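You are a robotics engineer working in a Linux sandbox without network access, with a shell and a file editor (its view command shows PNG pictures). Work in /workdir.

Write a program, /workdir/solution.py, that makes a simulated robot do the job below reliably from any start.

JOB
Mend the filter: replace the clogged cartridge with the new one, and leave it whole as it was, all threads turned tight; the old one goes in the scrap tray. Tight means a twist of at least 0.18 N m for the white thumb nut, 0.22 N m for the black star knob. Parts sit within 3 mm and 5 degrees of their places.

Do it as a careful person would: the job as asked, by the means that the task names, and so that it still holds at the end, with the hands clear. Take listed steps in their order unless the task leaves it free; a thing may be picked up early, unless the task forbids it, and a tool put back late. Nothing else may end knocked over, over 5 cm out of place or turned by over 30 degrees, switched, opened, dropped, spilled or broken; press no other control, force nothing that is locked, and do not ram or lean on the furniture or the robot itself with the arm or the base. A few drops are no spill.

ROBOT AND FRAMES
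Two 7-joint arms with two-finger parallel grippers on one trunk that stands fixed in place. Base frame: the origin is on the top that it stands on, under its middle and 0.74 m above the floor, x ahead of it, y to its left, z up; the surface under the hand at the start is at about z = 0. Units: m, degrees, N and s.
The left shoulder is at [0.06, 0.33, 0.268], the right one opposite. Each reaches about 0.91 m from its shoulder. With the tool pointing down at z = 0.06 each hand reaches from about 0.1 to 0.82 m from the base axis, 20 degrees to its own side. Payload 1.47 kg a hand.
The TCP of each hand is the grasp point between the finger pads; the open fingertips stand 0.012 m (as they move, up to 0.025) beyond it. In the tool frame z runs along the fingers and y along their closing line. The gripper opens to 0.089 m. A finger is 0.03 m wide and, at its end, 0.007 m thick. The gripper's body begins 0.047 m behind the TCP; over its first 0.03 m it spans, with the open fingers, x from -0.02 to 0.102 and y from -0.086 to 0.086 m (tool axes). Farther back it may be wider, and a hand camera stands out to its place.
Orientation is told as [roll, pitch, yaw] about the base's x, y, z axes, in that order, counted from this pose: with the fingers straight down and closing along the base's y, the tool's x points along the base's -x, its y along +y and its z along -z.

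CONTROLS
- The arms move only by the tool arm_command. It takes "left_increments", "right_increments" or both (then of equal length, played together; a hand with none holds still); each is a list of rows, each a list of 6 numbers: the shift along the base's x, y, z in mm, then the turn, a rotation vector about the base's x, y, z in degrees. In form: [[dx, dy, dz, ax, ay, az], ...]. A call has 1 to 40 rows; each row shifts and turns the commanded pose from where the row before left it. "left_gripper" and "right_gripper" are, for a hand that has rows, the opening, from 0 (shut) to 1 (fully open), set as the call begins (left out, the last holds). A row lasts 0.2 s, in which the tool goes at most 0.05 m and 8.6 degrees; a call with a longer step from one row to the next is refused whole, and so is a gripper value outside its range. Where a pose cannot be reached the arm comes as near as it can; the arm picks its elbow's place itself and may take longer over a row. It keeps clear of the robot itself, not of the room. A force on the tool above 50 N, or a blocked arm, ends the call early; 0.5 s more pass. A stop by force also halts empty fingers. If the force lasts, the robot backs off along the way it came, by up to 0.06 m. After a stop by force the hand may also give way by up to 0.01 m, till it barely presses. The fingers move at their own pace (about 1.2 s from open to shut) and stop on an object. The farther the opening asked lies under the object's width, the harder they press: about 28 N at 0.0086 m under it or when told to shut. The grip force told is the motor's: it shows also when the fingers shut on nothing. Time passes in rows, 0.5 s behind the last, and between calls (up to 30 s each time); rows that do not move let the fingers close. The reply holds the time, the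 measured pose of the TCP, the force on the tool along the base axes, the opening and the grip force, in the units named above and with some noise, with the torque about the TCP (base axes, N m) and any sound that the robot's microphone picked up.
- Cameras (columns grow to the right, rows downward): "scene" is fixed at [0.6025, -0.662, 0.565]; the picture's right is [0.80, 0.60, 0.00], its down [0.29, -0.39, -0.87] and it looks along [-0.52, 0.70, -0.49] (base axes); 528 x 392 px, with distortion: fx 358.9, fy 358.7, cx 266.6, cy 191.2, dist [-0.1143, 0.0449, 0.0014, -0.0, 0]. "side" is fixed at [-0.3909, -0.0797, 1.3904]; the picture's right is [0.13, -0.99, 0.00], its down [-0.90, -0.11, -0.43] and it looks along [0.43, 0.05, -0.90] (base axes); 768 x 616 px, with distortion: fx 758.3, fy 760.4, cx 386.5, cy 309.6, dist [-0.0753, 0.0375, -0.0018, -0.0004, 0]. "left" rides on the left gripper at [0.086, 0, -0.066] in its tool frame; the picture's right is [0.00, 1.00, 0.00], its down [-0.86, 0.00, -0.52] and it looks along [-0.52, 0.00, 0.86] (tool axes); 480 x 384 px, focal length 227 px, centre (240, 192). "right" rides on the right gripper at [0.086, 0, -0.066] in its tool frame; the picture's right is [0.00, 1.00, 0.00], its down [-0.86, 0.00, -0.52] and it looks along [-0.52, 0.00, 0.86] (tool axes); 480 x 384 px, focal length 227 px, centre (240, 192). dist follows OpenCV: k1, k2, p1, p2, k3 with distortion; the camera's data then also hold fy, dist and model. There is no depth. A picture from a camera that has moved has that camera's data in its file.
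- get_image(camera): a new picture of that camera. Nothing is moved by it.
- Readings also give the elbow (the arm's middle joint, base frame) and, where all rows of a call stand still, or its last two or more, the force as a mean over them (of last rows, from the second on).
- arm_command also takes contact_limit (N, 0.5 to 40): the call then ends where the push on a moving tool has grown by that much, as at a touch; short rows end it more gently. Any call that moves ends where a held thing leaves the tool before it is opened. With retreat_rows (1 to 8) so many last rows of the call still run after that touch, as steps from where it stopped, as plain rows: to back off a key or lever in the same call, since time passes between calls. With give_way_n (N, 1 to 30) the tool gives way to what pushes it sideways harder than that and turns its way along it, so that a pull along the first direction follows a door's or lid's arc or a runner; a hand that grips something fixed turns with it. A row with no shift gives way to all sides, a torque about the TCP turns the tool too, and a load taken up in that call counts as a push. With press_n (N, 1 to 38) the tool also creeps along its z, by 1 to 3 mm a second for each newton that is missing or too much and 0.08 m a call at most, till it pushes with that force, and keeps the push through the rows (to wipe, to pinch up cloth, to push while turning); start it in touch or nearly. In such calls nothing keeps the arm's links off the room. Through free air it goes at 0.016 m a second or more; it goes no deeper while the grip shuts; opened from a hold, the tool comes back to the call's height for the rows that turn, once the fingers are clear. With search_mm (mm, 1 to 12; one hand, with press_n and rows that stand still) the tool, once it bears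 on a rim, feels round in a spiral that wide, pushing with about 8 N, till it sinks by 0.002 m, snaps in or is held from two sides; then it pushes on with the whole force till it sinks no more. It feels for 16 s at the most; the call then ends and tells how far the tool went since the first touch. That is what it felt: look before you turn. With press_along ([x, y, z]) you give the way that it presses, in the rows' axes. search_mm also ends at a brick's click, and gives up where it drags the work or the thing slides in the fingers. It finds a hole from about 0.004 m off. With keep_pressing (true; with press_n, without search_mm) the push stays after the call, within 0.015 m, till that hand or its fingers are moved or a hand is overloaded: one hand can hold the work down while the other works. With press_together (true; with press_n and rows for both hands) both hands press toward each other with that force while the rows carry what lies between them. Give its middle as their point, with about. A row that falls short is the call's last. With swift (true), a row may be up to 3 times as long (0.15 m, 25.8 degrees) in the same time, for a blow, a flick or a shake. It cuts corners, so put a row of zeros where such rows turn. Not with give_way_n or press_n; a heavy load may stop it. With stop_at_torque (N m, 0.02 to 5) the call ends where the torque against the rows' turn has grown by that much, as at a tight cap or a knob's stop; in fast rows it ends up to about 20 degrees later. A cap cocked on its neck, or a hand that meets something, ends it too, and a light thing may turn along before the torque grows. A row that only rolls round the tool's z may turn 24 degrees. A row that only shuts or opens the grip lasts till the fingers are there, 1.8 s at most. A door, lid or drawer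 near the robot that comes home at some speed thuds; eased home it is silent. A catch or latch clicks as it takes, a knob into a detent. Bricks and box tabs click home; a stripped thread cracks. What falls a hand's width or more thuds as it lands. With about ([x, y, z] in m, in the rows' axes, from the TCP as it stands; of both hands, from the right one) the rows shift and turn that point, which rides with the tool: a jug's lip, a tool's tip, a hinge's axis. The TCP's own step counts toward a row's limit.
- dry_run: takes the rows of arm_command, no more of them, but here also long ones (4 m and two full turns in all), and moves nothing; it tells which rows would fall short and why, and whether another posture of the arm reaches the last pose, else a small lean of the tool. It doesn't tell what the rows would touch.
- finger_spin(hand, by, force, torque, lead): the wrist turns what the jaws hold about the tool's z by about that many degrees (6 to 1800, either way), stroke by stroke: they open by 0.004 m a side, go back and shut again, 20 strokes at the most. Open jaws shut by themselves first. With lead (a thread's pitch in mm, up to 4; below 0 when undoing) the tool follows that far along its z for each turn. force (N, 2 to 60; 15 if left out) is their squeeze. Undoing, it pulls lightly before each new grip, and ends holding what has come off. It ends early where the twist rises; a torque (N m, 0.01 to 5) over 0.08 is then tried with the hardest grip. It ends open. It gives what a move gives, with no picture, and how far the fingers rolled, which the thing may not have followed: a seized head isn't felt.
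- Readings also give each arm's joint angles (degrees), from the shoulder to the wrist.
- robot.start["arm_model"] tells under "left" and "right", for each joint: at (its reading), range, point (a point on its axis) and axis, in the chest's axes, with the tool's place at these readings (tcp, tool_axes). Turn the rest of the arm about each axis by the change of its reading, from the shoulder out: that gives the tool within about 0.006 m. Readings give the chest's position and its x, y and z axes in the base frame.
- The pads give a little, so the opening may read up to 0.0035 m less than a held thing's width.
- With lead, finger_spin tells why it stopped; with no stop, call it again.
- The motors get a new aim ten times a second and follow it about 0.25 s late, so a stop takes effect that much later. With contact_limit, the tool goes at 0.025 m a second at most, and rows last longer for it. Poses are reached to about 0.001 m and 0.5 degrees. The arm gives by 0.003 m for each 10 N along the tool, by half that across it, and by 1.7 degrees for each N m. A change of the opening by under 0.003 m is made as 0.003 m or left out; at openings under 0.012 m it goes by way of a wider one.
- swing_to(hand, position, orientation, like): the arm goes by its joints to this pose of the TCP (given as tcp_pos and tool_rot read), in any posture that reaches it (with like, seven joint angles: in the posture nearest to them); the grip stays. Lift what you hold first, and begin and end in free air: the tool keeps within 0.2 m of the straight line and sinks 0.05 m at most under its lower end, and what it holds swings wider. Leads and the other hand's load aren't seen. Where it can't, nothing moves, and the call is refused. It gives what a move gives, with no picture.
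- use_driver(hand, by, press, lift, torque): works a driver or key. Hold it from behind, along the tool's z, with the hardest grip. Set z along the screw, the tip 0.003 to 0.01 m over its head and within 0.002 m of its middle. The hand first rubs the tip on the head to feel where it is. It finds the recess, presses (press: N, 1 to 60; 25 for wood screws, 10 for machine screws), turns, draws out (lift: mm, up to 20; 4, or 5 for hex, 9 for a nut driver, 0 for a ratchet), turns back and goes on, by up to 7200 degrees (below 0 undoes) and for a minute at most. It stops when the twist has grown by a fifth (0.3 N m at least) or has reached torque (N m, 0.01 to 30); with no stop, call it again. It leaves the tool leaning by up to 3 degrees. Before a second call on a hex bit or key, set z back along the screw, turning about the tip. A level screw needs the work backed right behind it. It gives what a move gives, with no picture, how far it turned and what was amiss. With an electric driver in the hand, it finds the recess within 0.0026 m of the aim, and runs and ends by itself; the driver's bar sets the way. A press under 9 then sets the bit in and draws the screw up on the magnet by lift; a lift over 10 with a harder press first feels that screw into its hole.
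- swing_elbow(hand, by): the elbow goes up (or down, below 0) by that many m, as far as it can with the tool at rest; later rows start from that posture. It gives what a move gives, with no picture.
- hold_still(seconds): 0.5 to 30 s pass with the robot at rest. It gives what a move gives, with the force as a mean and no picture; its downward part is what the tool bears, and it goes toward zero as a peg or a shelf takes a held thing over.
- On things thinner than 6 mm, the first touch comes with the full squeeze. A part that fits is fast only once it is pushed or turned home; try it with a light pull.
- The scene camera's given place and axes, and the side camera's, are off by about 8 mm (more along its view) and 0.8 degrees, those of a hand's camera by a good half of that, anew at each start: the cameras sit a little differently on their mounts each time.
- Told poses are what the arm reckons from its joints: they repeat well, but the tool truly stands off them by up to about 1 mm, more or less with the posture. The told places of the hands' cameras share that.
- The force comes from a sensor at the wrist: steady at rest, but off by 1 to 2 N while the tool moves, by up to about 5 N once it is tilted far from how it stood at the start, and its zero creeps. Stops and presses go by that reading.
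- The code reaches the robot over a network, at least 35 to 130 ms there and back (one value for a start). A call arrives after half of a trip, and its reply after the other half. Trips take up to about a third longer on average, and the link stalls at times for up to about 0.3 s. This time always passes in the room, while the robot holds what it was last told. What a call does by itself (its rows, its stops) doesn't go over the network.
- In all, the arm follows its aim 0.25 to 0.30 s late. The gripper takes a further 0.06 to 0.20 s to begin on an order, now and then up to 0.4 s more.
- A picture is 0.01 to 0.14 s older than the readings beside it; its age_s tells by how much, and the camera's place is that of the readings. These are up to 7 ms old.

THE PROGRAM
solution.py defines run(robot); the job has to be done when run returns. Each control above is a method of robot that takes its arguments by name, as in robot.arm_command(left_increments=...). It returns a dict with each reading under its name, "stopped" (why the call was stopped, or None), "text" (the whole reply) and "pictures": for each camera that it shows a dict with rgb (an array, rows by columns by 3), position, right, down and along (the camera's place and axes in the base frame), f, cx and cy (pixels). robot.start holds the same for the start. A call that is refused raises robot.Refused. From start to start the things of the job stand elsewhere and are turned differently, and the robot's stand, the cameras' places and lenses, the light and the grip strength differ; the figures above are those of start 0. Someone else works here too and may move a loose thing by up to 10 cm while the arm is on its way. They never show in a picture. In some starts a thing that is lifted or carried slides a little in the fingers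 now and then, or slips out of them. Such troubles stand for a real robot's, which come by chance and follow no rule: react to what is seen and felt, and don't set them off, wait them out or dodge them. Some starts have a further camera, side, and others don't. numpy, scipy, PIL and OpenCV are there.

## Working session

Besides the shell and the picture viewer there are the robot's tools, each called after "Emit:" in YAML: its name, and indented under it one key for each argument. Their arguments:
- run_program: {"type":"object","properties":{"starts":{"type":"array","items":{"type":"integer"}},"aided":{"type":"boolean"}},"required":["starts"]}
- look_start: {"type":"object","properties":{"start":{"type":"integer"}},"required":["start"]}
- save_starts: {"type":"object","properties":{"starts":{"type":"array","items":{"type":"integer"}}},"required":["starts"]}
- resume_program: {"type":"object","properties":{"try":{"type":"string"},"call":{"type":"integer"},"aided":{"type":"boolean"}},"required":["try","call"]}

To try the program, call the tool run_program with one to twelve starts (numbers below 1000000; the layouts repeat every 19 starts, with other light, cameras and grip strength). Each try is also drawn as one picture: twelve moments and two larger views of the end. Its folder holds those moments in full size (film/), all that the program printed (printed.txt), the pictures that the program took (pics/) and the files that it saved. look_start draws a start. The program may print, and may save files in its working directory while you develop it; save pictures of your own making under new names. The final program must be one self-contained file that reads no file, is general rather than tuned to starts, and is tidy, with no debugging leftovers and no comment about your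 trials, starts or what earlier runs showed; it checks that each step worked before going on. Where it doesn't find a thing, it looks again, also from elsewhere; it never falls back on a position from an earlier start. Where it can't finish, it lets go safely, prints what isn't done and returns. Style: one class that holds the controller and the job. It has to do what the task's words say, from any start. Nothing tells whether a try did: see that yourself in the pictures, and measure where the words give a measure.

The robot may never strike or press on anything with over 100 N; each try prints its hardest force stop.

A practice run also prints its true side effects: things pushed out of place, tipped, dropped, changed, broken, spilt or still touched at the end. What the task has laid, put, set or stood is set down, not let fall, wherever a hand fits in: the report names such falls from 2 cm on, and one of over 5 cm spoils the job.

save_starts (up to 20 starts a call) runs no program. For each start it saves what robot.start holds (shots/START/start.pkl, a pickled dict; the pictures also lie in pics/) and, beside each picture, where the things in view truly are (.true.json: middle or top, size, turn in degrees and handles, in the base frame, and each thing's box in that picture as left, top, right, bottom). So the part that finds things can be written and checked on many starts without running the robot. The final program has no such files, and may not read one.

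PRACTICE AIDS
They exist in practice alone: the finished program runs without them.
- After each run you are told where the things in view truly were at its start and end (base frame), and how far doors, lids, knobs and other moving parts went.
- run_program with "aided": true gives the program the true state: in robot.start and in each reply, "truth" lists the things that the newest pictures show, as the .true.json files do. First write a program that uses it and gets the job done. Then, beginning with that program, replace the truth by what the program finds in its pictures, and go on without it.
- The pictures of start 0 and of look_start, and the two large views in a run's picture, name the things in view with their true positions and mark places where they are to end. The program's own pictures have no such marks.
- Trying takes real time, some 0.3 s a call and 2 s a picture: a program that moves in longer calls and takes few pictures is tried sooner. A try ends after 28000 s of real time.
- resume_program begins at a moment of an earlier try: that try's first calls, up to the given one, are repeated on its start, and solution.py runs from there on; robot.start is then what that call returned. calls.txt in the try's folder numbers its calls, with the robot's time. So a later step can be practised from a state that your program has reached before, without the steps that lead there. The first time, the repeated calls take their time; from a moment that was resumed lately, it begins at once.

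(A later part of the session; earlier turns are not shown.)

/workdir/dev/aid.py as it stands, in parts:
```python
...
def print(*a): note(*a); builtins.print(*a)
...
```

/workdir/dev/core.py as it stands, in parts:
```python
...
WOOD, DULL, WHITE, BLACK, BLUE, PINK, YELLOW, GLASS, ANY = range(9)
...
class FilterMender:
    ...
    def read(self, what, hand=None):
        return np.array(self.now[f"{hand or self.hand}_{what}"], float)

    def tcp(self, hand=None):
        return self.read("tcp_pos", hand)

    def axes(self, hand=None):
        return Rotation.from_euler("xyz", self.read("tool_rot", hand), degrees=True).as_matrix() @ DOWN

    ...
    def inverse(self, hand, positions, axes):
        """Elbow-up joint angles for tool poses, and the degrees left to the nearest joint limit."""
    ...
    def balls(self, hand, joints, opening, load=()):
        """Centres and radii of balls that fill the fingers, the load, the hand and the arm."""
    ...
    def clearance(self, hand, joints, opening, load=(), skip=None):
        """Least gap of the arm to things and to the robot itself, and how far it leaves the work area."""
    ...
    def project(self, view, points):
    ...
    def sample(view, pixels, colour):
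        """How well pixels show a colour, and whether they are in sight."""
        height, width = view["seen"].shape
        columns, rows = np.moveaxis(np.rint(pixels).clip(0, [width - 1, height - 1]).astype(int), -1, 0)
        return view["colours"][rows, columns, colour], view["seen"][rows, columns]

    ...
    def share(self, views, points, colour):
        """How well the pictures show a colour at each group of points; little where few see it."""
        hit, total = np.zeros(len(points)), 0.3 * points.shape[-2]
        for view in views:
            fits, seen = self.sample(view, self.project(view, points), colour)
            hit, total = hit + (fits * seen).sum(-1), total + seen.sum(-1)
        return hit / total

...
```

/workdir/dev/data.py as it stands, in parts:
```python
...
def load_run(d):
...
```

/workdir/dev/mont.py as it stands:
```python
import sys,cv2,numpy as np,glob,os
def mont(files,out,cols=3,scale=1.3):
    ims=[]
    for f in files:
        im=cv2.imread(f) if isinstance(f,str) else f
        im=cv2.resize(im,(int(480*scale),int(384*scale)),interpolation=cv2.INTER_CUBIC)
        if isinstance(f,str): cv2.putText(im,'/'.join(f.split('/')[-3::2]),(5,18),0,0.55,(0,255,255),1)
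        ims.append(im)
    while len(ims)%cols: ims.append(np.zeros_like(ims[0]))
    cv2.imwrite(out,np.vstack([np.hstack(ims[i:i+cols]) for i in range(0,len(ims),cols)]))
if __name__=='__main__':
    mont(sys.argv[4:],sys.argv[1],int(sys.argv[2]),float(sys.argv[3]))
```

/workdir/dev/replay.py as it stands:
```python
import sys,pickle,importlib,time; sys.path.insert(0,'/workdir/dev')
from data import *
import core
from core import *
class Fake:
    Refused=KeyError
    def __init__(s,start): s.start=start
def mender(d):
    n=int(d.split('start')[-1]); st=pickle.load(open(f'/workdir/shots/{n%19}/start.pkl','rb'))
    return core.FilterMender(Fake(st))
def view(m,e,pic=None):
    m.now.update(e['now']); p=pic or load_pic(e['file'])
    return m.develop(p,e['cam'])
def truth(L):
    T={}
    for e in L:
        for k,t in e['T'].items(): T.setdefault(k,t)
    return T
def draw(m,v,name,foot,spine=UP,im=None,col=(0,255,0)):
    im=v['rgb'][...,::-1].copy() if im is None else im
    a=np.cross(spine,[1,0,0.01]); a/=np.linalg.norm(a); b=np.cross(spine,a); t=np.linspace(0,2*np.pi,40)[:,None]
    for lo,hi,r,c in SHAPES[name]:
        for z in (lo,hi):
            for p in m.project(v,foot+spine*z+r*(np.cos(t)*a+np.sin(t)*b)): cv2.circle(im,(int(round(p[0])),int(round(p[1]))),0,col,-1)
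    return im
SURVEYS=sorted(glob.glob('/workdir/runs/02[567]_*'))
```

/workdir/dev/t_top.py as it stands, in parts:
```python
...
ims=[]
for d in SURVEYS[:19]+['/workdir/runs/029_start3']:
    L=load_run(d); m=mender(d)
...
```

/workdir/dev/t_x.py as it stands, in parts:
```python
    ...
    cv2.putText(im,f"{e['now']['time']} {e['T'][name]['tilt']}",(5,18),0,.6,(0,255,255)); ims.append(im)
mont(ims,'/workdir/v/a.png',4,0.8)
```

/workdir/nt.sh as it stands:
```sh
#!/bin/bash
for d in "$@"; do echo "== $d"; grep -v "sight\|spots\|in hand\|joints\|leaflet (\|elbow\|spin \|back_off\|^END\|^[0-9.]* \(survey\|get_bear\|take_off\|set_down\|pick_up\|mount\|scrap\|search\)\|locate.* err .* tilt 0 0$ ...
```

```bash
cd /workdir; W=175 ./nt.sh runs/032_start{1,9,5,8,13} | uniq | grep -v "^[0-9.]* BRING\|FOUND\|forced drop\|HEARD\|locate.* err" | awk '!s[$0]++'
```

```text
== runs/032_start1
    269.0 FORCED DROP knob [0.3453 0.1215 0.0773] 24
    294.0 examine knob [0.3655 0.1077 0.016 ] [163.1    0.53] [0.3537 0.1048 0.021 ] [0.95 0.31 0.  ] tilt 90 [[0.367, 0.108, 0.019], 90]
    356.4 examine knob [0.3722 0.0704 0.016 ] [179.62   0.55] [0.3711 0.0738 0.001 ] [0. 0. 1.] tilt 0 [[0.371, 0.072, 0.014], 0]
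    389.5 FORCED DROP bell [0.1455 0.1245 0.1967] 30
TROUBLE search there is no free way for the arm
    421.3 examine bell [-0.1219  0.2094  0.043 ] [208.98   0.44] [-0.2147  0.2413  0.0329] [ 0.95 -0.31  0.  ] tilt 90 [[-0.161, 0.223, 0.043], 89]
TROUBLE get_bearings there is no free way for the arm
Stopped: the bell could not be brought to the table: there is no free way for the arm. Not done: bell to the table, nut to the table, old cartridge to the tray, new cartridge 
The arm is not back at rest: there is no free way for the arm
== runs/032_start9
    282.0 FORCED DROP knob [0.1848 0.0561 0.2083] 44
    306.0 swing_to STOPPED stopped (left hand): the arm was blocked; the commanded pose is now the measured one [0.2589 0.1962 0.2427]
    306.0 swing off [ -3. -50.   0. 154.  25.  79.  81.] [ 31.9 -41.5  -0.6 148.4   2.6  80.4  16.7] 0.06188541302307305
TROUBLE search the arm did not get there: stopped (left hand): the arm was blocked; the commanded pose is now the measured one
    324.5 examine knob [0.2928 0.1668 0.016 ] [145.08   0.49] [0.2831 0.1593 0.01  ] [0.74 0.41 0.53] tilt 58 [[0.294, 0.165, 0.017], 58]
    332.3 CALL FAILED swing_to swing_to was refused: it found no way there; nothing moved [0.1716 0.1829 0.1427] thud
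TROUBLE pick_up swing_to was refused: it found no way there; nothing moved
    338.6 arm_command STOPPED stopped in row 1 (left hand): the arm was blocked (forearm on something outside); the commanded pose is now the measured one [0.2884 0.1815 0.104
TROUBLE pick_up something keeps the fingers from the knob
    339.9 CALL FAILED swing_to swing_to was refused: it found no way there; nothing moved [0.2892 0.1815 0.1047] thud
TROUBLE search swing_to was refused: it found no way there; nothing moved
Stopped: the knob could not be brought to the table: swing_to was refused: it found no way there; nothing moved. Not done: knob to the table, bell to the table, nut to the tab
The arm is not back at rest: swing_to was refused: it found no way there; nothing moved
== runs/032_start5
    268.7 FORCED DROP knob [0.2975 0.1244 0.1385] 27
    273.1 MOVED scrap tray [0.24, 0.305, 0.015] [0.239, 0.311, 0.015] 0 tcp [0.3248 0.1718 0.2466]
    287.5 examine knob [0.2282 0.2111 0.016 ] [181.75   0.55] [0.2346 0.213  0.0012] [0. 0. 1.] tilt 0 [[0.235, 0.212, 0.014], 0]
    347.4 FORCED DROP bell [0.1525 0.1126 0.2641] 24
    371.9 examine bell [0.0497 0.0382 0.103 ] [95.72  0.28] [0.1111 0.1118 0.0499] [-0.76 -0.65  0.  ] tilt 90 [[0.072, 0.075, 0.052], 79]
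    384.8 MOVED clear filter bell [0.072, 0.075, 0.052] [0.058, 0.083, 0.052] 79 tcp [0.0633 0.0667 0.0934]
    384.8 locate bell [0.23] [0.058, 0.083, 0.052] 79
TROUBLE pick_up the bell is not where it should be
    424.2 examine bell [0.0517 0.0495 0.103 ] [106.67   0.3 ] [0.0901 0.1272 0.0521] [-0.65 -0.76  0.  ] tilt 90 [[0.054, 0.086, 0.052], 80]
TROUBLE pick_up something keeps the fingers from the bell
    447.7 MOVED clear filter bell [0.055, 0.086, 0.052] [0.046, 0.089, 0.052] 79 tcp [0.1284 0.0933 0.246 ]
    457.8 examine bell [0.0425 0.0583 0.103 ] [104.86   0.29] [0.0795 0.1353 0.0515] [-0.61 -0.79  0.  ] tilt 90 [[0.046, 0.089, 0.052], 79]
    480.8 examine bell [0.0418 0.0593 0.103 ] [95.24  0.28] [0.0729 0.1401 0.0444] [-0.56 -0.83  0.  ] tilt 90 [[0.046, 0.09, 0.052], 79]
    493.9 MOVED clear filter bell [0.046, 0.09, 0.052] [0.055, 0.083, 0.052] 79 tcp [0.0458 0.0939 0.0876]
    493.9 locate bell [0.29] [0.055, 0.083, 0.052] 79
    496.2 MOVED clear filter bell [0.055, 0.083, 0.052] [0.081, 0.058, 0.052] 79 tcp [0.1163 0.1174 0.2462]
    510.2 examine bell [0.0562 0.0363 0.103 ] [79.52  0.26] [0.128  0.0897 0.0507] [-0.86 -0.5   0.  ] tilt 90 [[0.081, 0.058, 0.052], 79]
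    521.0 examine bell [0.0428 0.0362 0.043 ] [29.86  0.18] [-0.0086 -0.0126  0.0445] [0.69 0.72 0.  ] tilt 90 [[0.081, 0.058, 0.052], 79]
    553.1 examine bell [0.609  0.0968 0.043 ] [-37.    0.1] [0.5004 0.072  0.0351] [ 1.   -0.04  0.  ] tilt 90 [[0.081, 0.058, 0.052], 79]
    563.8 MOVED leaflet [0.479, -0.108, 0.133] [0.468, -0.118, 0.133] 0 tcp [ 0.1737 -0.0725  0.3864]
    577.1 swing_to STOPPED stopped (left hand): the force on the tool passed its limit at 69 N (the readings are from after the stop); the commanded pose is now the measured o
    577.1 swing off [25. 46.  0. 45. -0. 89. -5.] [25.5 38.2  1.7 58.1 -1.8 79.6 -3. ] 0.011408663809883764
TROUBLE search the arm did not get there: stopped (left hand): the force on the tool passed its limit at 69 N (the readings are from after the stop); the commanded pose is now
    599.4 examine bell [0.0556 0.0363 0.103 ] [81.92  0.26] [0.127  0.0902 0.0498] [-0.86 -0.51  0.  ] tilt 90 [[0.081, 0.058, 0.052], 79]
    609.9 examine bell [0.0427 0.0364 0.043 ] [32.06  0.18] [-0.0126 -0.0154  0.0449] [0.72 0.7  0.  ] tilt 90 [[0.081, 0.058, 0.052], 79]
    649.5 examine bell [0.6365 0.0593 0.043 ] [-28.45   0.1 ] [ 0.675  -0.0248  0.0294] [0. 0. 1.] tilt 0 [[0.081, 0.058, 0.052], 79]
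    662.6 examine bell [0.6569 0.0831 0.043 ] [-31.39   0.09] [0.5932 0.0297 0.0239] [0. 0. 1.] tilt 0 [[0.081, 0.058, 0.052], 79]
    681.0 examine bell [0.589  0.0511 0.103 ] [1.68 0.15] [0.4934 0.0288 0.0456] [1.   0.02 0.  ] tilt 90 [[0.081, 0.059, 0.052], 79]
    708.1 examine bell [0.2571 0.0179 0.043 ] [121.99   0.3 ] [ 0.1833 -0.0847  0.0357] [0.51 0.86 0.  ] tilt 90 [[0.081, 0.059, 0.052], 79]
    721.5 examine bell [0.2155 0.0647 0.103 ] [139.49   0.34] [ 0.2611 -0.0804  0.0365] [-0.58  0.81  0.  ] tilt 90 [[0.081, 0.059, 0.052], 79]
    751.7 examine bell [ 0.2329 -0.1039  0.103 ] [112.46   0.3 ] [0.2649 0.0185 0.041 ] [-0.64 -0.77  0.  ] tilt 90 [[0.081, 0.059, 0.052], 79]
    774.3 examine bell [ 0.3913 -0.0963  0.043 ] [24.99  0.18] [ 0.4018 -0.1964  0.0436] [-0.02  1.    0.  ] tilt 90 [[0.081, 0.059, 0.052], 79]
    816.9 examine bell [0.2674 0.0235 0.103 ] [125.06   0.32] [ 0.2596 -0.0801  0.031 ] [-0.52  0.85  0.  ] tilt 90 [[0.081, 0.059, 0.052], 79]
TROUBLE search the bell is nowhere to be seen
Stopped: the bell is nowhere to be seen. Not done: bell to the table, nut to the table, old cartridge to the tray, new cartridge to the filter, nut to the filter, bell to the 
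== runs/032_start8
    261.6 FORCED DROP knob [0.3497 0.167  0.1016] 34
    282.8 examine knob [0.3853 0.1362 0.016 ] [169.36   0.55] [0.385  0.1372 0.0281] [ 0.  0. -1.] tilt 180 [[0.384, 0.138, 0.014], 180]
    357.6 examine knob [0.3939 0.162  0.016 ] [180.26   0.56] [0.3946 0.1441 0.0198] [0.01 1.   0.  ] tilt 90 [[0.394, 0.158, 0.019], 90]
    414.8 examine knob [0.394  0.1466 0.016 ] [193.92   0.57] [0.3945 0.1437 0.0009] [0. 0. 1.] tilt 0 [[0.394, 0.145, 0.014], 0]
    446.0 FORCED DROP bell [0.298  0.1658 0.2275] 46
    460.1 examine bell [0.2398 0.188  0.103 ] [309.85   0.46] [ 0.2404  0.1875 -0.0005] [0. 0. 1.] tilt 0 [[0.24, 0.189, 0.057], 0]
    683.2 FORCED DROP nut [0.3704 0.0439 0.0776] 45
    700.0 examine nut [0.0861 0.2732 0.012 ] [40.97  0.24] [0.0308 0.2952 0.0088] [-0.85  0.39 -0.34] tilt 110 [[0.293, 0.032, 0.012], 170]
    716.8 examine nut [ 0.2746 -0.0428  0.012 ] [111.89   0.31] [ 0.2624 -0.037   0.0038] [ 0.  0. -1.] tilt 180 [[0.293, 0.032, 0.012], 170]
TROUBLE pick_up the nut cannot be reached
Stopped: the nut could not be brought to the table: the nut cannot be reached. Not done: nut to the table, old cartridge to the tray, new cartridge to the filter, nut to the f
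== runs/032_start13
    274.9 FORCED DROP knob [0.2476 0.1226 0.2007] 31
    283.3 swing_to STOPPED stopped (left hand): the arm was blocked (forearm on something outside); the commanded pose is now the measured one [0.2796 0.1883 0.1983]
    283.3 swing off [ 32. -42.   0. 157.   0.  65.   2.] [ 31.7 -41.9   0.9 157.1   0.8  65.1   1.8] 0.00275833008424299
TROUBLE search the arm did not get there: stopped (left hand): the arm was blocked (forearm on something outside); the commanded pose is now the measured one
    289.9 swing_to STOPPED stopped (left hand): the arm was blocked (forearm on something outside); the commanded pose is now the measured one [0.2564 0.1467 0.2087]
    289.9 swing off [ 38. -45.   0. 159.   0.  67. -52.] [ 41.  -40.7   0.1 154.8   2.7  66.1 -59.8] 0.030861340565394975
    298.8 swing_to STOPPED stopped (left hand): the arm was blocked (forearm on something outside); the commanded pose is now the measured one [0.2608 0.1614 0.2154]
    298.8 swing off [ 27. -46.   0. 159.   0.  67.  57.] [ 36.2 -42.7   0.3 154.8   4.7  68.1   0.1] 0.06298809001383668
    305.1 swing_to STOPPED stopped (left hand): the arm was blocked (upper arm on something outside); the commanded pose is now the measured one [0.232  0.1214 0.2223]
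    305.1 swing off [ 40. -51.   0. 161.   0.  70. -95.] [ 46.5 -40.9  -0.5 152.7   5.9  68.5 -91.2] 0.06707457683142884
TROUBLE search the arm did not get there: stopped (left hand): the arm was blocked (upper arm on something outside); the commanded pose is now the measured one
    313.2 swing_to STOPPED stopped (left hand): the arm was blocked (upper arm on something outside); the commanded pose is now the measured one [0.2349 0.1369 0.2277]
    313.2 swing off [ 39. -47.  -0. 155.   5.  71.  15.] [ 43.  -43.9  -0.9 153.6   6.7  70.3 -12.4] 0.02282605586467132
    328.8 examine knob [0.2559 0.2045 0.016 ] [169.98   0.57] [0.2556 0.2066 0.0281] [ 0.  0. -1.] tilt 180 [[0.256, 0.207, 0.014], 180]
    393.7 examine knob [0.3448 0.2169 0.016 ] [188.82   0.55] [0.3456 0.1969 0.0188] [-0.02  1.    0.  ] tilt 90 [[0.345, 0.211, 0.019], 90]
    448.7 examine knob [0.3454 0.199  0.016 ] [209.77   0.59] [0.3466 0.1965 0.0004] [0. 0. 1.] tilt 0 [[0.346, 0.197, 0.014], 0]
    480.7 FORCED DROP bell [0.236  0.0715 0.2857] 37
    494.1 examine bell [0.1936 0.14   0.103 ] [342.45   0.47] [ 0.1932  0.137  -0.    ] [0. 0. 1.] tilt 0 [[0.193, 0.138, 0.057], 0]
    717.3 FORCED DROP nut [ 0.3973 -0.1274  0.2003] 33
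    738.4 examine nut [ 0.3902 -0.1234  0.012 ] [291.54   0.47] [ 0.3899 -0.1223 -0.0001] [0. 0. 1.] tilt 0 [[0.39, -0.123, 0.01], 0]
    774.0 FORCED DROP old cartridge [0.0315 0.1689 0.1994] 37
    778.5 swing_to STOPPED stopped (left hand): the arm was blocked; the commanded pose is now the measured one [0.0482 0.1436 0.2118]
    778.5 swing off [ 98. -67.   0. 162.  -4.  76.  24.] [ 90.7 -49.9  -3.5 157.4   3.5  83.8  12.9] 0.043957809724901216
    785.9 MOVED scrap tray [0.025, 0.173, 0.015] [0.034, 0.179, 0.015] 0 tcp [-0.0158  0.1417  0.2451]
    793.4 swing_to STOPPED stopped (left hand): the arm was blocked; the commanded pose is now the measured one [0.0582 0.1133 0.3977]
    793.4 swing off [ 98. -57.   0. 136.  -6.  93.  37.] [ 97.3 -54.7   0.1 131.9  -5.9  95.3  36.4] 0.015608773957336149
    806.8 swing_to STOPPED stopped (left hand): the arm was blocked (upper arm on something outside); the commanded pose is now the measured one [0.1152 0.1445 0.4853]
    806.8 swing off [ 86. -62.   0. 146.  -9.  93.  70.] [ 82.3 -46.5   1.9 111.4  -8.7 111.6  65.2] 0.15736258018238863
    821.4 swing_to STOPPED stopped (left hand): the arm was blocked (upper arm on something outside); the commanded pose is now the measured one [0.1146 0.1449 0.4864]
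    821.4 swing off [ 86. -62.   0. 146.  -9.  93.  70.] [ 86.1 -46.5   0.4 111.1  -9.8 112.1  67.4] 0.15845556828687393
    831.8 swing_to STOPPED stopped (left hand): the arm was blocked (upper arm on something outside); the commanded pose is now the measured one [0.0139 0.1436 0.2315]
    831.8 swing off [ 95. -63.   0. 166.   0.  77. -25.] [ 99.6 -62.3   0.5 160.6   3.4  81.6 -39.7] 0.04331843966357319
    841.2 swing_to STOPPED stopped (left hand): the arm was blocked (upper arm on something outside); the commanded pose is now the measured one [0.13   0.0827 0.4295]
    841.2 swing off [ 52. -64.   0. 156.   0.  88.  52.] [ 80.6 -44.5  -0.7 122.   -5.8  95.3  37.6] 0.1989771144760494
    854.0 swing_to STOPPED stopped (left hand): the arm was blocked (upper arm on something outside); the commanded pose is now the measured one [0.1252 0.0794 0.4247]
    854.0 swing off [ 74. -63.   0. 166.   0.  77.  29.] [ 77.1 -44.6   1.8 122.9  -3.9  94.3  32.9] 0.23598812663281177
    888.5 examine old cartridge [0.0726 0.1877 0.03  ] [581.55   0.6 ] [0.0918 0.2076 0.0315] [-0.73 -0.68  0.  ] tilt 90 [[0.07, 0.187, 0.031], 90]
TROUBLE pick_up something keeps the fingers from the old cartridge
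    911.0 swing_to STOPPED stopped (left hand): the arm was blocked (upper arm on something outside); the commanded pose is now the measured one [0.0832 0.1724 0.2225]
    911.0 swing off [ 61. -67.   0. 148.  -7.  92.  46.] [ 98.1 -56.   -0.8 158.5 -10.3  91.3 -14.7] 0.1404515054318911
    914.0 swing_to STOPPED stopped (left hand): the arm was blocked (upper arm on something outside); the commanded pose is now the measured one [0.0878 0.1527 0.2573]
    914.0 swing off [ 63. -47.   0. 121.  -3.  96.  17.] [ 96.3 -54.5  -2.4 152.3 -10.   92.2  -7.6] 0.21181675665860214
    915.5 swing_to STOPPED stopped (left hand): the arm was blocked; the commanded pose is now the measured one [0.0947 0.1265 0.3116]
    915.5 swing off [ 75. -46.   0. 121.  -0.  95.   0.] [ 89.8 -52.   -1.5 142.9  -6.8  93.   -5.8] 0.14146758507651228
Stopped: the old cartridge could not be brought to the tray: the arm did not get there: stopped (left hand): the arm was blocked; the commanded pose is now the measured one. N
    917.2 swing_to STOPPED stopped (left hand): the arm was blocked (upper arm on something outside); the commanded pose is now the measured one [0.096  0.1258 0.3145]
    917.2 swing off [ 47. -33.  -1. 101.  -3. 115. -45.] [ 93.1 -51.8  -3.7 142.2  -8.4  93.6  -4.3] 0.2326672002176081
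The arm is not back at rest: the arm did not get there: stopped (left hand): the arm was blocked (upper arm on something outside); the commanded pose is now the measured one
```

```bash
cd /workdir && W=175 ./nt.sh runs/032_start2 | uniq | grep -v "^[0-9.]* BRING\|FOUND\|forced drop\|HEARD\|locate.* err" | awk '!s[$0]++' | sed -n '/FORCED DROP nut/,$p' | tail -42
```

```text
    1442.7 swing off [-56. -34.  -1. 151.  17.  67.  31.] [-80.8 -39.4  -1.7 156.3  20.3  71.2  49. ] 0.09795012422999878
    1444.3 swing_to STOPPED stopped (left hand): the force on the tool passed its limit at 53 N (the readings are from after the stop); the commanded pose is now the measured 
    1444.3 swing off [-46. -33.  -1. 149.  17.  70.  -0.] [-74.  -43.8  -0.2 158.9  21.2  68.8  41.3] 0.11378499781928979
TROUBLE search the arm did not get there: stopped (left hand): the force on the tool passed its limit at 53 N (the readings are from after the stop); the commanded pose is now
    1469.5 examine bell [0.2399 0.0521 0.103 ] [98.21  0.29] [ 0.2595 -0.0834  0.0363] [-0.56  0.83  0.  ] tilt 90 [[0.21, 0.577, 0.043], 90]
    1493.0 examine bell [0.1908 0.5389 0.043 ] [193.38   0.39] [0.2394 0.6258 0.0427] [-0.51 -0.86  0.  ] tilt 90 [[0.21, 0.577, 0.043], 90]
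    1548.1 SLID after bell [38.9  1.3 -6.4] 44
    1578.3 examine bell [0.3162 0.1543 0.043 ] [90.67  0.25] [0.2617 0.08   0.0228] [0.57 0.82 0.  ] tilt 90 [[0.305, 0.139, 0.049], 132]
    1602.1 swing off [27. 47.  0. 42. -0. 90. -3.] [27.6 43.6 -0.4 49.4  0.1 85.7 -3.5] 0.003511348187011893
    1603.5 swing_to STOPPED stopped (left hand): the force on the tool passed its limit at 57 N (the readings are from after the stop); the commanded pose is now the measured 
    1603.5 swing off [27. 45.  0. 63. -0. 73. -3.] [27.8 38.  -0.5 69.7 -0.2 65.8 -2.9] 0.03564620884154351
TROUBLE search the arm did not get there: stopped (left hand): the force on the tool passed its limit at 57 N (the readings are from after the stop); the commanded pose is now
    1627.1 examine bell [0.3162 0.1548 0.043 ] [81.63  0.24] [0.2717 0.0815 0.0316] [0.51 0.86 0.  ] tilt 90 [[0.305, 0.139, 0.049], 132]
    1650.6 swing off [25. 42.  0. 52. -0. 86. 55.] [26.4 39.5 -0.8 55.8 -0.4 83.2 55.5] 0.008601063896817878
    1651.7 swing_to STOPPED stopped (left hand): the force on the tool passed its limit at 50 N (the readings are from after the stop); the commanded pose is now the measured 
    1651.7 swing off [25. 41.  0. 69. -0. 70. 55.] [27.5 36.6 -1.8 62.8 -1.7 75.5 57.7] 0.08945933975630624
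    1653.2 swing off [27. 41.  0. 44. -3. 90. 58.] [27.4 41.2 -1.8 44.5 -1.5 89.1 57.6] 0.00218403294686044
    1674.5 examine bell [0.3162 0.1547 0.043 ] [92.47  0.25] [0.2616 0.0799 0.0232] [0.56 0.83 0.  ] tilt 90 [[0.305, 0.139, 0.049], 132]
    1700.4 swing_to STOPPED stopped (right hand): the force on the tool passed its limit at 50 N (the readings are from after the stop); the commanded pose is now the measured
    1700.4 swing off [31. 55.  0. 39.  0. 86. 61.] [28.5 43.8 -3.9 41.4  2.5 95.  36.5] 0.12114532069462565
TROUBLE search the arm did not get there: stopped (right hand): the force on the tool passed its limit at 50 N (the readings are from after the stop); the commanded pose is no
    1702.0 swing_to STOPPED stopped (right hand): the force on the tool passed its limit at 82 N (the readings are from after the stop); the commanded pose is now the measured
    1702.0 swing off [ 27.  50.   0.  27.  -0. 103.  37.] [29.1 43.8 -3.9 41.8  3.7 92.4 42.4] 0.0228818706343421
TROUBLE search the arm did not get there: stopped (right hand): the force on the tool passed its limit at 82 N (the readings are from after the stop); the commanded pose is no
    1726.7 examine bell [0.2987 0.0006 0.103 ] [108.83   0.29] [ 0.2508 -0.0941  0.0295] [-0.23  0.97  0.  ] tilt 90 [[0.305, 0.139, 0.049], 132]
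    1744.1 examine bell [0.1938 0.0316 0.103 ] [122.49   0.33] [ 0.2328 -0.0939  0.0253] [-0.28  0.96  0.  ] tilt 90 [[0.305, 0.139, 0.049], 132]
    1790.3 examine bell [0.3142 0.1543 0.043 ] [51.97  0.21] [0.226  0.1195 0.0226] [0.9  0.44 0.  ] tilt 90 [[0.305, 0.139, 0.049], 132]
    1818.8 examine bell [0.5061 0.0465 0.103 ] [4.59 0.15] [0.5016 0.0233 0.048 ] [ 0.98 -0.19  0.  ] tilt 90 [[0.305, 0.139, 0.049], 132]
    1855.5 examine bell [ 0.5927 -0.0973  0.043 ] [-44.83   0.09] [ 0.4843 -0.1738  0.0414] [0.91 0.42 0.  ] tilt 90 [[0.305, 0.139, 0.049], 132]
    1878.0 examine bell [0.6434 0.0596 0.043 ] [-2.51  0.12] [0.7349 0.0341 0.0318] [-1. -0.  0.] tilt 90 [[0.305, 0.139, 0.049], 132]
    1890.2 swing_to STOPPED stopped (left hand): the force on the tool passed its limit at 50 N (the readings are from after the stop); the commanded pose is now the measured 
    1890.2 swing off [22. 53.  0. 43. -0. 84.  7.] [ 16.8  36.2   2.9  47.   -1.9  96.3 -14. ] 0.16523640728767558
    1910.6 examine bell [0.3158 0.1544 0.043 ] [81.42  0.24] [0.272  0.0821 0.0321] [0.5  0.86 0.  ] tilt 90 [[0.305, 0.139, 0.049], 132]
    1939.6 swing_to STOPPED stopped (left hand): the force on the tool passed its limit at 53 N (the readings are from after the stop); the commanded pose is now the measured 
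    1939.6 swing off [12. 34.  0. 77. 26. 72. 78.] [28.7 43.  -1.5 58.3  7.1 77.3  4.9] 0.11935735673418456
    1963.7 examine bell [0.3162 0.1544 0.043 ] [82.32  0.24] [0.2722 0.0808 0.0313] [0.5  0.87 0.  ] tilt 90 [[0.305, 0.139, 0.049], 132]
    1991.2 swing off [21. 39.  0. 67. 14. 73. 29.] [25.4 34.8 -1.2 72.6 12.2 68.  27.8] 0.026389057220439834
    1994.2 examine bell [0.6309 0.0391 0.043 ] [-23.37   0.09] [0.4743 0.0006 0.0404] [ 0.99 -0.1   0.  ] tilt 90 [[0.305, 0.139, 0.049], 132]
    2020.8 examine bell [ 0.5798 -0.0898  0.043 ] [-2.82  0.13] [ 0.4894 -0.2222  0.0484] [0.23 0.97 0.  ] tilt 90 [[0.305, 0.139, 0.049], 132]
    2050.1 swing_to STOPPED stopped (left hand): the force on the tool passed its limit at 50 N (the readings are from after the stop); the commanded pose is now the measured 
    2050.1 swing off [19. 53.  0. 40. -0. 87. 49.] [19.3 51.1  1.2 42.3 -0.3 87.2 51. ] 0.018914079965247105
Stopped: the bell could not be brought to the filter: the arm did not get there: stopped (left hand): the force on the tool passed its limit at 50 N (the readings are from aft
```

```bash
cd /workdir/dev && cat > t_wood.py <<'EOF'
from replay import *
ims=[]
for d in SURVEYS[:19]+['/workdir/runs/029_start3']:
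    L=load_run(d); m=mender(d)
    xs=np.arange(0.9,-0.6,-0.01); ys=np.arange(0.9,-0.9,-0.01)
    P=np.stack([*np.meshgrid(xs,ys,indexing='ij'),np.zeros((len(xs),len(ys)))],-1)
    V=[view(m,e) for e in L if e['now']['time']<36]
    a=m.share(V,P.reshape(-1,1,3),WOOD).reshape(P.shape[:2])
    b=np.max([m.share([v],P.reshape(-1,1,3),WOOD).reshape(P.shape[:2])*1.3 for v in V],0)
    im=(np.dstack([b*.5,a,a])*255).clip(0,255).astype(np.uint8); im=cv2.resize(im,None,fx=2,fy=2)
    cv2.putText(im,d.split('start')[-1],(5,18),0,.6,(255,255,255)); ims.append(im)
cv2.imwrite('/workdir/v/a.png',np.vstack([np.hstack(ims[i:i+4]) for i in range(0,20,4)]))
EOF
python3 t_wood.py; cd ..; python3 dev/mont.py v/b.png 3 1.1 shots/9/pics/000_scene.png shots/4/pics/000_scene.png shots/13/pics/000_scene.png $(ls shots/{9,10,13,16}/pics/000_side.png 2>/dev/null | head -1) shots/0/pics/000_side.png runs/032_start5/pics/$(ls runs/032_start5/pics | grep left.png | sed -n 34p)
```

```text
(no output)
```

View /workdir/v/a.png

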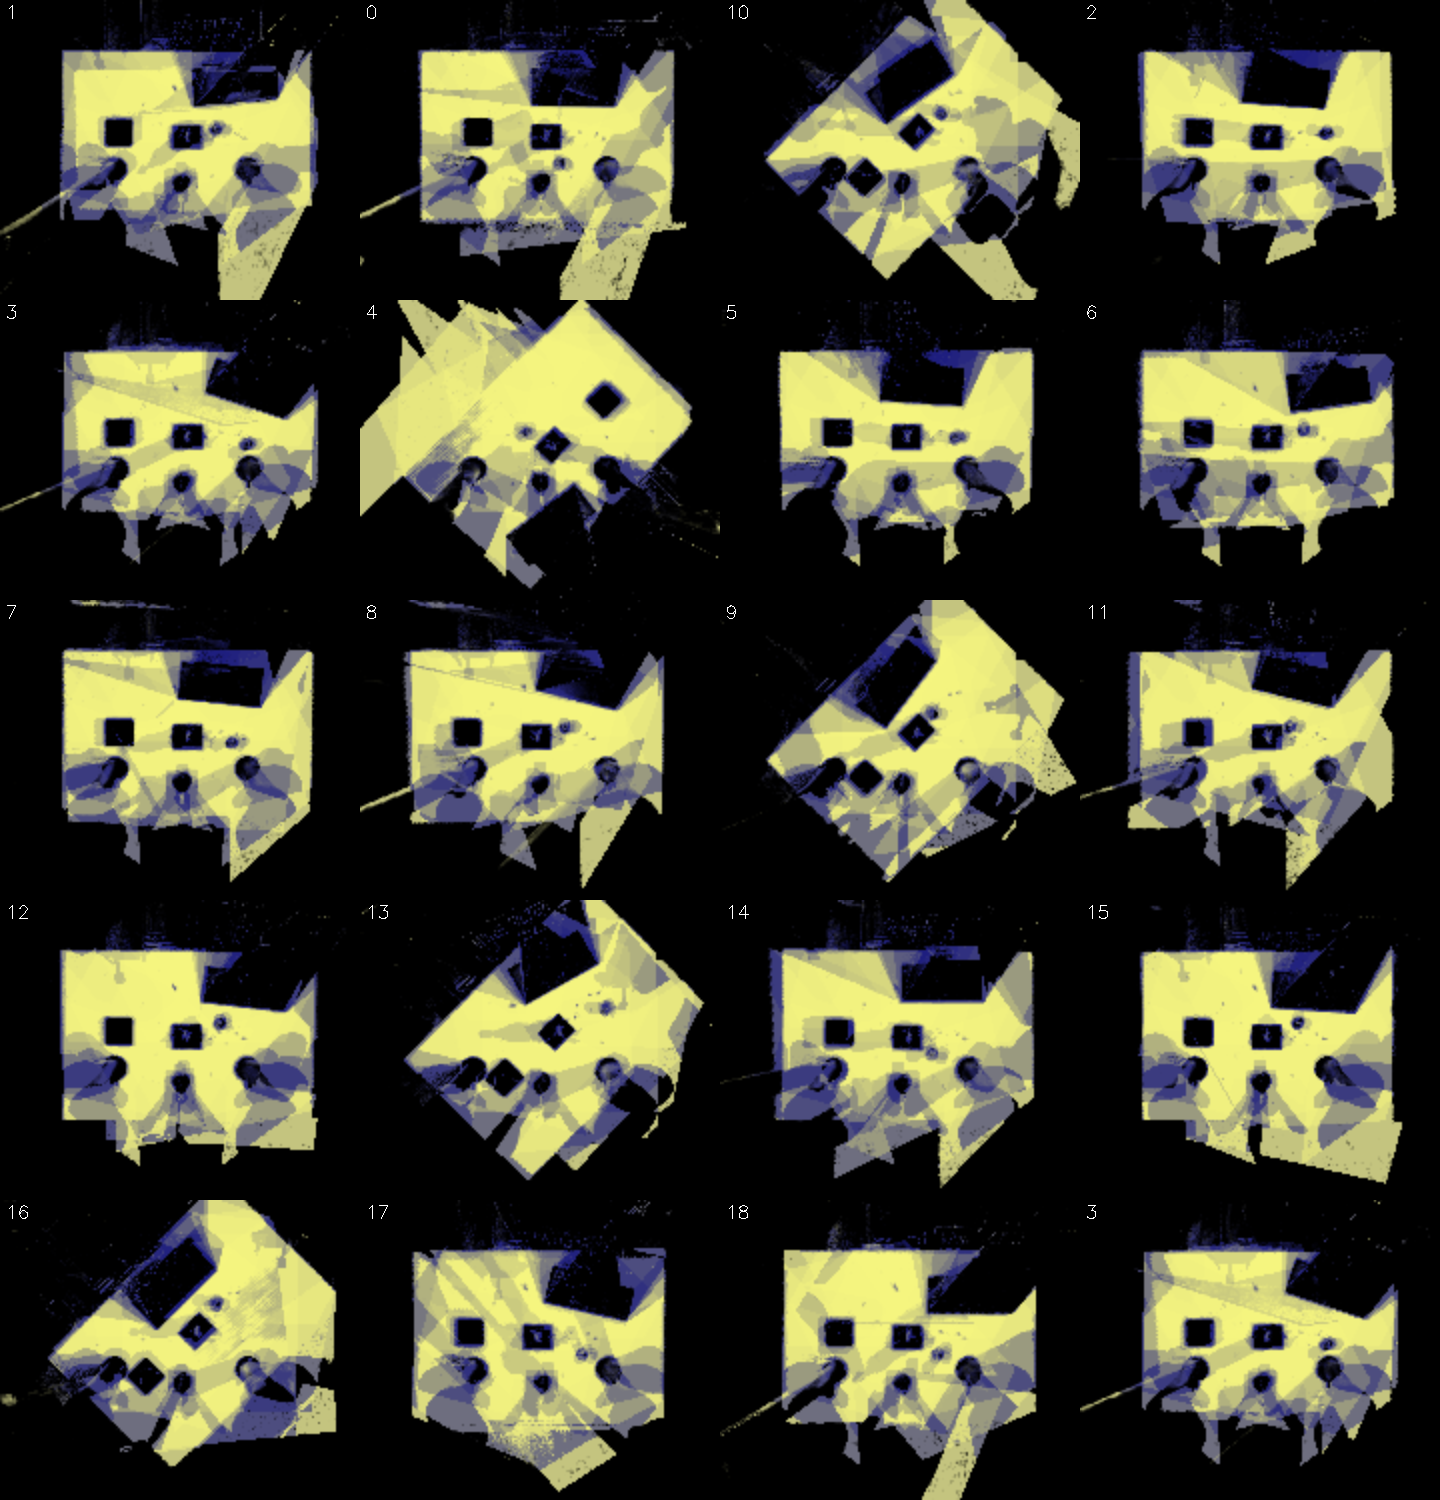

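View /workdir/v/b.png

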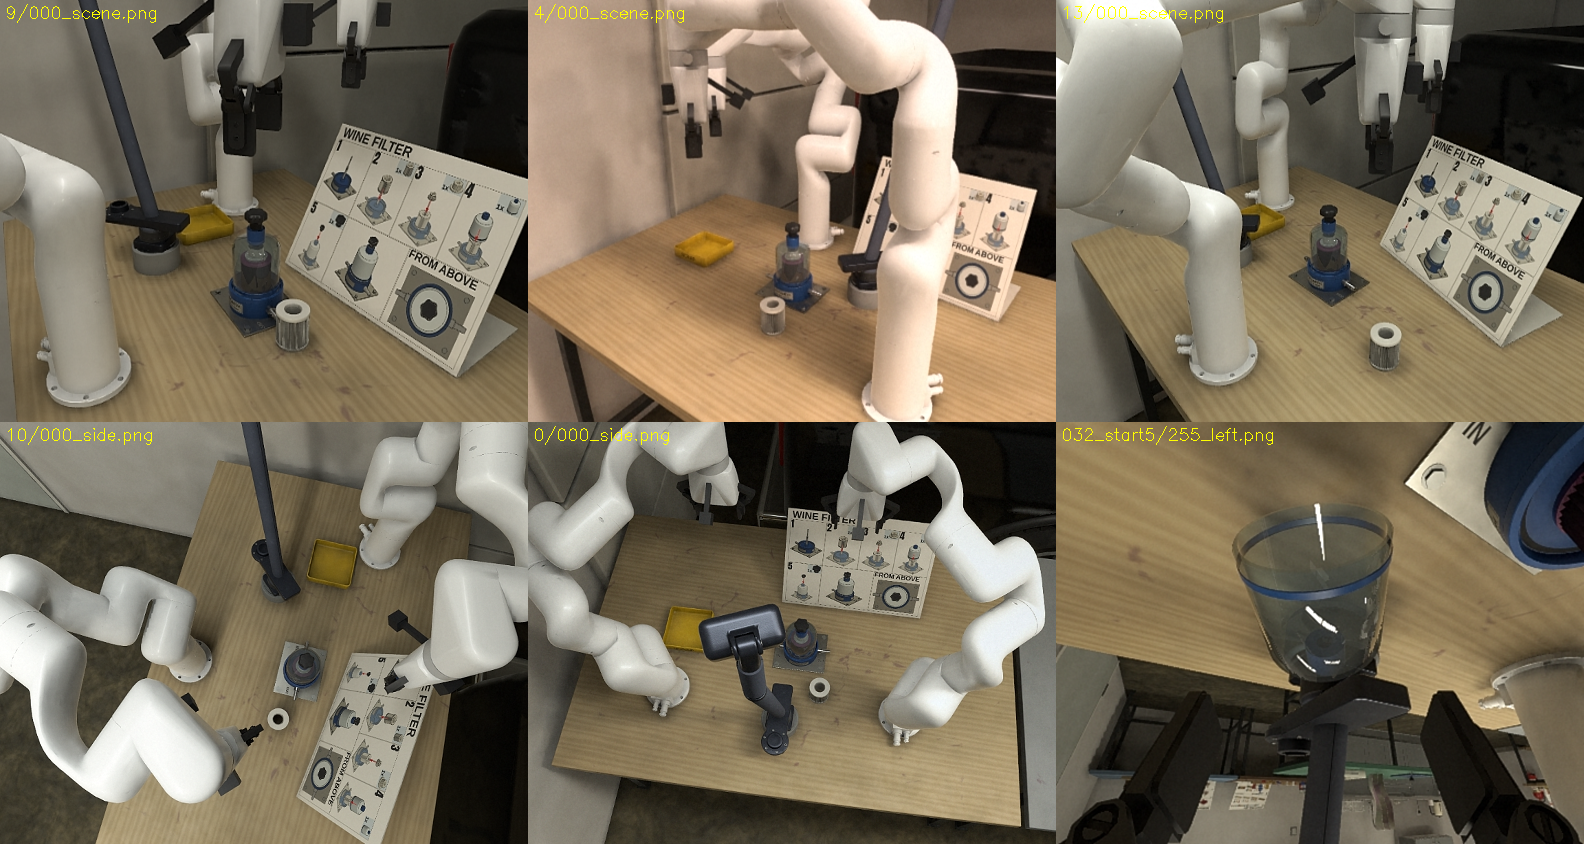

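```bash
cd /workdir/dev && cat > t_tab.py <<'EOF'
from replay import *
import re
from multiprocessing import Pool
TABLE=(1.25,0.85)
def scores(m,poses,margin):
    steps,ones=np.linspace(-.9,.9,12),np.ones(12)
    edge=np.c_[np.r_[steps,ones,-ones],np.r_[ones,steps,steps],np.zeros(36)]
    out=np.where(np.abs(edge)==1,edge,0)
    turns=Rotation.from_euler('z',poses[:,2:],degrees=True).as_matrix().transpose(0,2,1)
    inside,outside=((poses*[1,1,0])[:,None]+(edge*[*TABLE,0]/2+out*s)@turns for s in(-margin,margin))
    hit=0
    for v in m.overview:
        (w,s),(w2,s2)=(m.sample(v,m.project(v,p),WOOD) for p in(inside,outside))
        hit=hit+w*(1-w2)*s*s2
    return np.sqrt(hit.reshape(-1,3,12).mean(2)).sum(1)
def find(m,yaws):
    poses=np.array([(x,y,a) for x in np.arange(-.1,.55,.05) for y in np.arange(-.35,.36,.05) for a in yaws])
    for margin in(.05,.03,.018,.012):
        sc=scores(m,poses,max(margin,.018)); best=poses[np.argsort(-sc)[:30]]
        poses=(best[:,None]+np.mgrid[-1:2,-1:2,-1:2].reshape(3,-1).T*[.45,.45,50]*margin).reshape(-1,3)
    return best[0],sc.max()
def one(d):
    L=load_run(d); m=mender(d); m.overview=[view(m,e) for e in L if e['now']['time']<36]
    t=time.time(); p,s=find(m,np.arange(-180,180,5)); t=time.time()-t
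    p2,s2=find(m,p[2]+np.arange(90,271,5))
    return d[-7:],p,round(s,2),p2,round(s2,2),round(t,1)
if __name__=='__main__':
    for r in Pool(2).imap(one,SURVEYS[:19]): print(*r)
    for d,n in(('032_start13',(-.707,.707)),('032_start9',(-.707,.707)),('032_start2',(1,0)),('032_start5',(1,0))):
        m=mender('/'+d); ls=open(f'/workdir/runs/{d}/notes.txt').read().split('\n')
        for a,b in zip(ls,ls[1:]):
            if 'swing_to STOPPED' in a and 'swing off' in b:
                h='left' if 'left hand' in a else 'right'; j=np.array(re.findall(r'\[(.*?)\]',b)[1].split(),float)
                c,r=m.balls(h,j,.088); o=c[0,:,:2]@n+r; k=o.argmax(); print(d,h,'blocked' in a,len(r)-k,c[0,k],round(o[k],3))
EOF
OMP_NUM_THREADS=1 python3 t_tab.py
```

```text
_start1 [  0.2221  -0.0225 -90.1   ] 4.41 [ 0.2829 -0.0275 88.    ] 3.55 5.2
_start0 [  0.2194  -0.0275 -90.    ] 4.78 [ 0.2306 -0.0275 90.    ] 4.39 4.2
start10 [  0.25    -0.0725 -44.1   ] 3.76 [  0.2635  -0.059  135.9   ] 3.1 1.9
_start2 [  0.2225  -0.0284 -90.    ] 3.96 [ 0.5225 -0.0329 89.4   ] 3.72 2.8
_start3 [  0.2216  -0.0419 -91.    ] 4.06 [  0.0275   0.141  180.    ] 3.27 2.4
_start4 [  0.1725  -0.05   135.9   ] 3.38 [  0.1694  -0.05   315.3   ] 3.25 2.4
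_start5 [  0.2221  -0.0306 -89.1   ] 4.17 [ 0.5279 -0.0279 89.3   ] 3.87 2.4
_start6 [  0.2194  -0.0225 -89.9   ] 4.5 [ 0.5306 -0.0329 88.5   ] 3.76 2.3
_start7 [  0.2275  -0.041  -90.6   ] 4.44 [ 0.241 -0.041 90.   ] 3.76 2.6
_start8 [  0.2306   0.0221 -90.    ] 3.96 [ 0.4635  0.0275 90.1   ] 3.18 2.6
_start9 [  0.2581  -0.0644 -44.4   ] 3.7 [  0.2509  -0.0716 134.7   ] 3.43 1.9
start11 [  0.2275  -0.0225 -88.5   ] 3.59 [ 0.3779 -0.0306 90.9   ] 2.86 2.0
start12 [  0.2221  -0.0365 -90.    ] 4.77 [ 0.2306 -0.0365 88.5   ] 3.78 2.2
start13 [  0.2581  -0.0721 -44.    ] 3.92 [  0.2581  -0.0635 136.9   ] 3.5 2.3
start14 [  0.2275  -0.0279 -89.4   ] 4.23 [ 0.241 -0.036 90.6  ] 3.42 2.1
start15 [  0.2275  -0.0365 -90.    ] 5.12 [ 0.2356 -0.036  89.1   ] 4.18 2.7
start16 [  0.2635  -0.0725 -44.4   ] 3.75 [  0.259   -0.0779 133.2   ] 3.34 2.5
start17 [  0.2144   0.009  -91.5   ] 4.49 [ 0.1784  0.0054 90.1   ] 3.72 3.1
start18 [  0.2225  -0.0446 -90.    ] 4.42 [ 0.209  -0.0491 89.4   ] 3.57 2.8
032_start13 left True 3 [-0.0738  0.4116  0.5212] 0.443
032_start13 left True 3 [-0.0543  0.4292  0.5245] 0.442
032_start13 left True 3 [-0.0695  0.4244  0.519 ] 0.449
032_start13 left True 3 [-0.0445  0.4408  0.5239] 0.443
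032_start13 left True 3 [-0.0604  0.4434  0.5156] 0.456
032_start13 left True 3 [0.0655 0.5204 0.4969] 0.422
032_start13 left True 3 [0.0864 0.5372 0.4802] 0.419
032_start13 left True 3 [0.0346 0.5047 0.5078] 0.432
032_start13 left True 3 [0.0476 0.5061 0.5079] 0.424
032_start13 left True 3 [0.0988 0.5619 0.4507] 0.427
032_start13 left True 3 [0.0332 0.4959 0.5139] 0.427
032_start13 left True 3 [0.0208 0.4939 0.5136] 0.434
032_start13 left True 3 [0.0908 0.5414 0.4754] 0.419
032_start13 left True 3 [0.085  0.5367 0.4809] 0.419
032_start13 left True 3 [0.0607 0.5287 0.4898] 0.431
032_start13 left True 3 [0.0741 0.5275 0.4904] 0.421
032_start9 left True 3 [-0.0711  0.4123  0.5223] 0.442
032_start2 left False 3 [0.0752 0.1698 0.5183] 0.175
032_start2 left False 19 [0.1969 0.5935 0.2003] 0.211
032_start2 left False 17 [0.2276 0.587  0.2699] 0.252
032_start2 left False 13 [ 0.7245 -0.0189  0.2767] 0.749
032_start2 left False 13 [0.7249 0.0875 0.3288] 0.749
032_start2 right False 13 [ 0.7234 -0.0516  0.3706] 0.747
032_start2 right False 13 [ 0.7236 -0.0463  0.3725] 0.748
032_start2 left False 13 [0.7232 0.0899 0.4138] 0.747
032_start2 left False 13 [ 0.7227 -0.028   0.2807] 0.747
032_start2 left False 13 [0.7727 0.1408 0.2874] 0.797
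032_start5 left False 13 [ 0.7244 -0.0043  0.3383] 0.748
```

```bash
cd /workdir/dev && sed -n '/FORCED DROP bell/,$p' ../runs/032_start1/notes.txt | cut -c1-200 | head -14; tail -3 ../runs/032_start1/calls.txt; cat > t_stuck.py <<'EOF'
from replay import *
d='/workdir/runs/032_start1'; L=load_run(d); m=mender(d); e=L[-1]; m.now.update(e['now']); m.hand=e['cam']
print({k:v for k,v in e['now'].items() if 'joint a' in k or 'tcp' in k or 'rot' in k})
m.places={'filter':np.array([.22,-.03,0]),'tray':np.array([.24,.305,0]),'bell':np.array([-0.2147,0.2413,0.0329])}; m.spines['bell']=np.array([.95,-.31,0])
print(m.hand,m.clearance(m.hand,m.read('joint angles'),.088))
for h in(.2,.26,.32,.4,.5): print(h,m.inverse(m.hand,[*m.tcp()[:2],h],m.axes()))
EOF
python3 t_stuck.py; grep "take_off\|scrap\|mount [lr]" ../runs/029_start9/notes.txt;  grep "elbow" ../runs/029_start{9,4}/notes.txt
```

```text
    389.5 FORCED DROP bell [0.1455 0.1245 0.1967] 30
TROUBLE set_down forced drop
389.5 back_off right None ()
389.5 search right None ('bell',)
    400.4 spots bell [([-122.0, 213.0, 43.0], 0.92), ([-86.0, 175.0, 103.0], 0.73)] [-0.161, 0.223, 0.043]
TROUBLE search there is no free way for the arm
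405.5 back_off left None ()
405.5 search left None ('bell',)
    411.8 spots bell [([-122.0, 209.0, 43.0], 0.77), ([-47.0, 198.0, 103.0], 0.63)] [-0.161, 0.223, 0.043]
    421.3 examine bell [-0.1219  0.2094  0.043 ] [208.98   0.44] [-0.2147  0.2413  0.0329] [ 0.95 -0.31  0.  ] tilt 90 [[-0.161, 0.223, 0.043], 89]
    421.3 FOUND bell [-0.2147  0.2413  0.0329] [ 0.9505 -0.3109  0.    ] err [ -0.    0.8 -10.1] tilt 90 89
421.3 get_bearings left None ()
TROUBLE get_bearings there is no free way for the arm
421.3 back_off left None ()
143 419.9 s get_image
144 421.3 s swing_to
145 421.3 s get_image
{'left_tcp_pos': [-0.2053, 0.1608, 0.2782], 'left_tool_rot': [-0.1, 0.1, 29.9], 'left_joint angles': [143.5, -32.3, 3.3, 138.1, 1.7, 74.1, -4.3], 'right_tcp_pos': [0.2898, -0.3092, 0.6197], 'right_tool_rot': [0.0, 0.0, -89.8], 'right_joint angles': [7.0, -14.9, -1.1, 58.4, -0.4, 136.5, -84.5]}
left (array([0.0438]), array([0.1961]), array([0.1807]))
0.2 (array([[147.5366, -29.2625,   0.    , 148.9909,  -0.1102,  60.1668,  -2.5005]]), array([2.4634]))
0.26 (array([[147.5429, -31.996 ,   0.    , 140.8882,  -0.1006,  71.0029,  -2.5172]]), array([2.4571]))
0.32 (array([[147.5482, -32.2617,   0.    , 131.2654,  -0.096 ,  80.8915,  -2.5306]]), array([2.4518]))
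0.4 (array([[147.5546, -29.5513,   0.    , 116.104 ,  -0.0947,  93.3425,  -2.5466]]), array([2.4454]))
0.5 (array([[147.5627, -21.5724,   0.    ,  92.1567,  -0.0999, 109.3112,  -2.5685]]), array([2.4373]))
57.6 take_off left None ('knob',)
290.2 take_off left None ('bell',)
329.4 take_off left None ('nut',)
572.6 take_off left None ('old cartridge',)
598.1 scrap left old cartridge ()
634.5 mount left new cartridge ()
673.8 mount left nut ()
873.4 mount left bell ()
907.0 mount left knob ()
END 1094.9 54 [('cartridge', [0.247, -0.078, 0.064], 0), ('clear filter bell', [0.247, -0.077, 0.091], 0), ('white thumb nut', [0.247, -0.078, 0.104], 0), ('black star knob', [0.247, -0.079, 0.201], 1), ('clogged cartridge', [0.024, 0.17, 0.034], 0), ('leaflet', [0.489, 0.025, 0.133], 0), ('scrap tray', [0.025, 0.173, 0.015], 0)]
../runs/029_start9/notes.txt:    274.1 elbow [ 36.2  -4.2  28.6 122.4   2.   61.1   0.8]
../runs/029_start9/notes.txt:    552.9 elbow [ 42.1  -3.5  22.9 122.    1.2  61.5   0.4]
../runs/029_start9/notes.txt:    857.8 elbow [ 37.   -4.5  27.9 120.2   1.4  64.    0.2]
../runs/029_start9/notes.txt:    1091.4 elbow [ 34.5  -5.6  29.7 121.5   3.4  62.5  -0.1]
../runs/029_start4/notes.txt:    262.4 elbow [ 72.8 -36.1  -5.2 150.   -4.2  66.3 -40.8]
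../runs/029_start4/notes.txt:    516.2 elbow [ 74.4 -36.9  -7.2 150.6  -4.6  65.6 -31.7]
```

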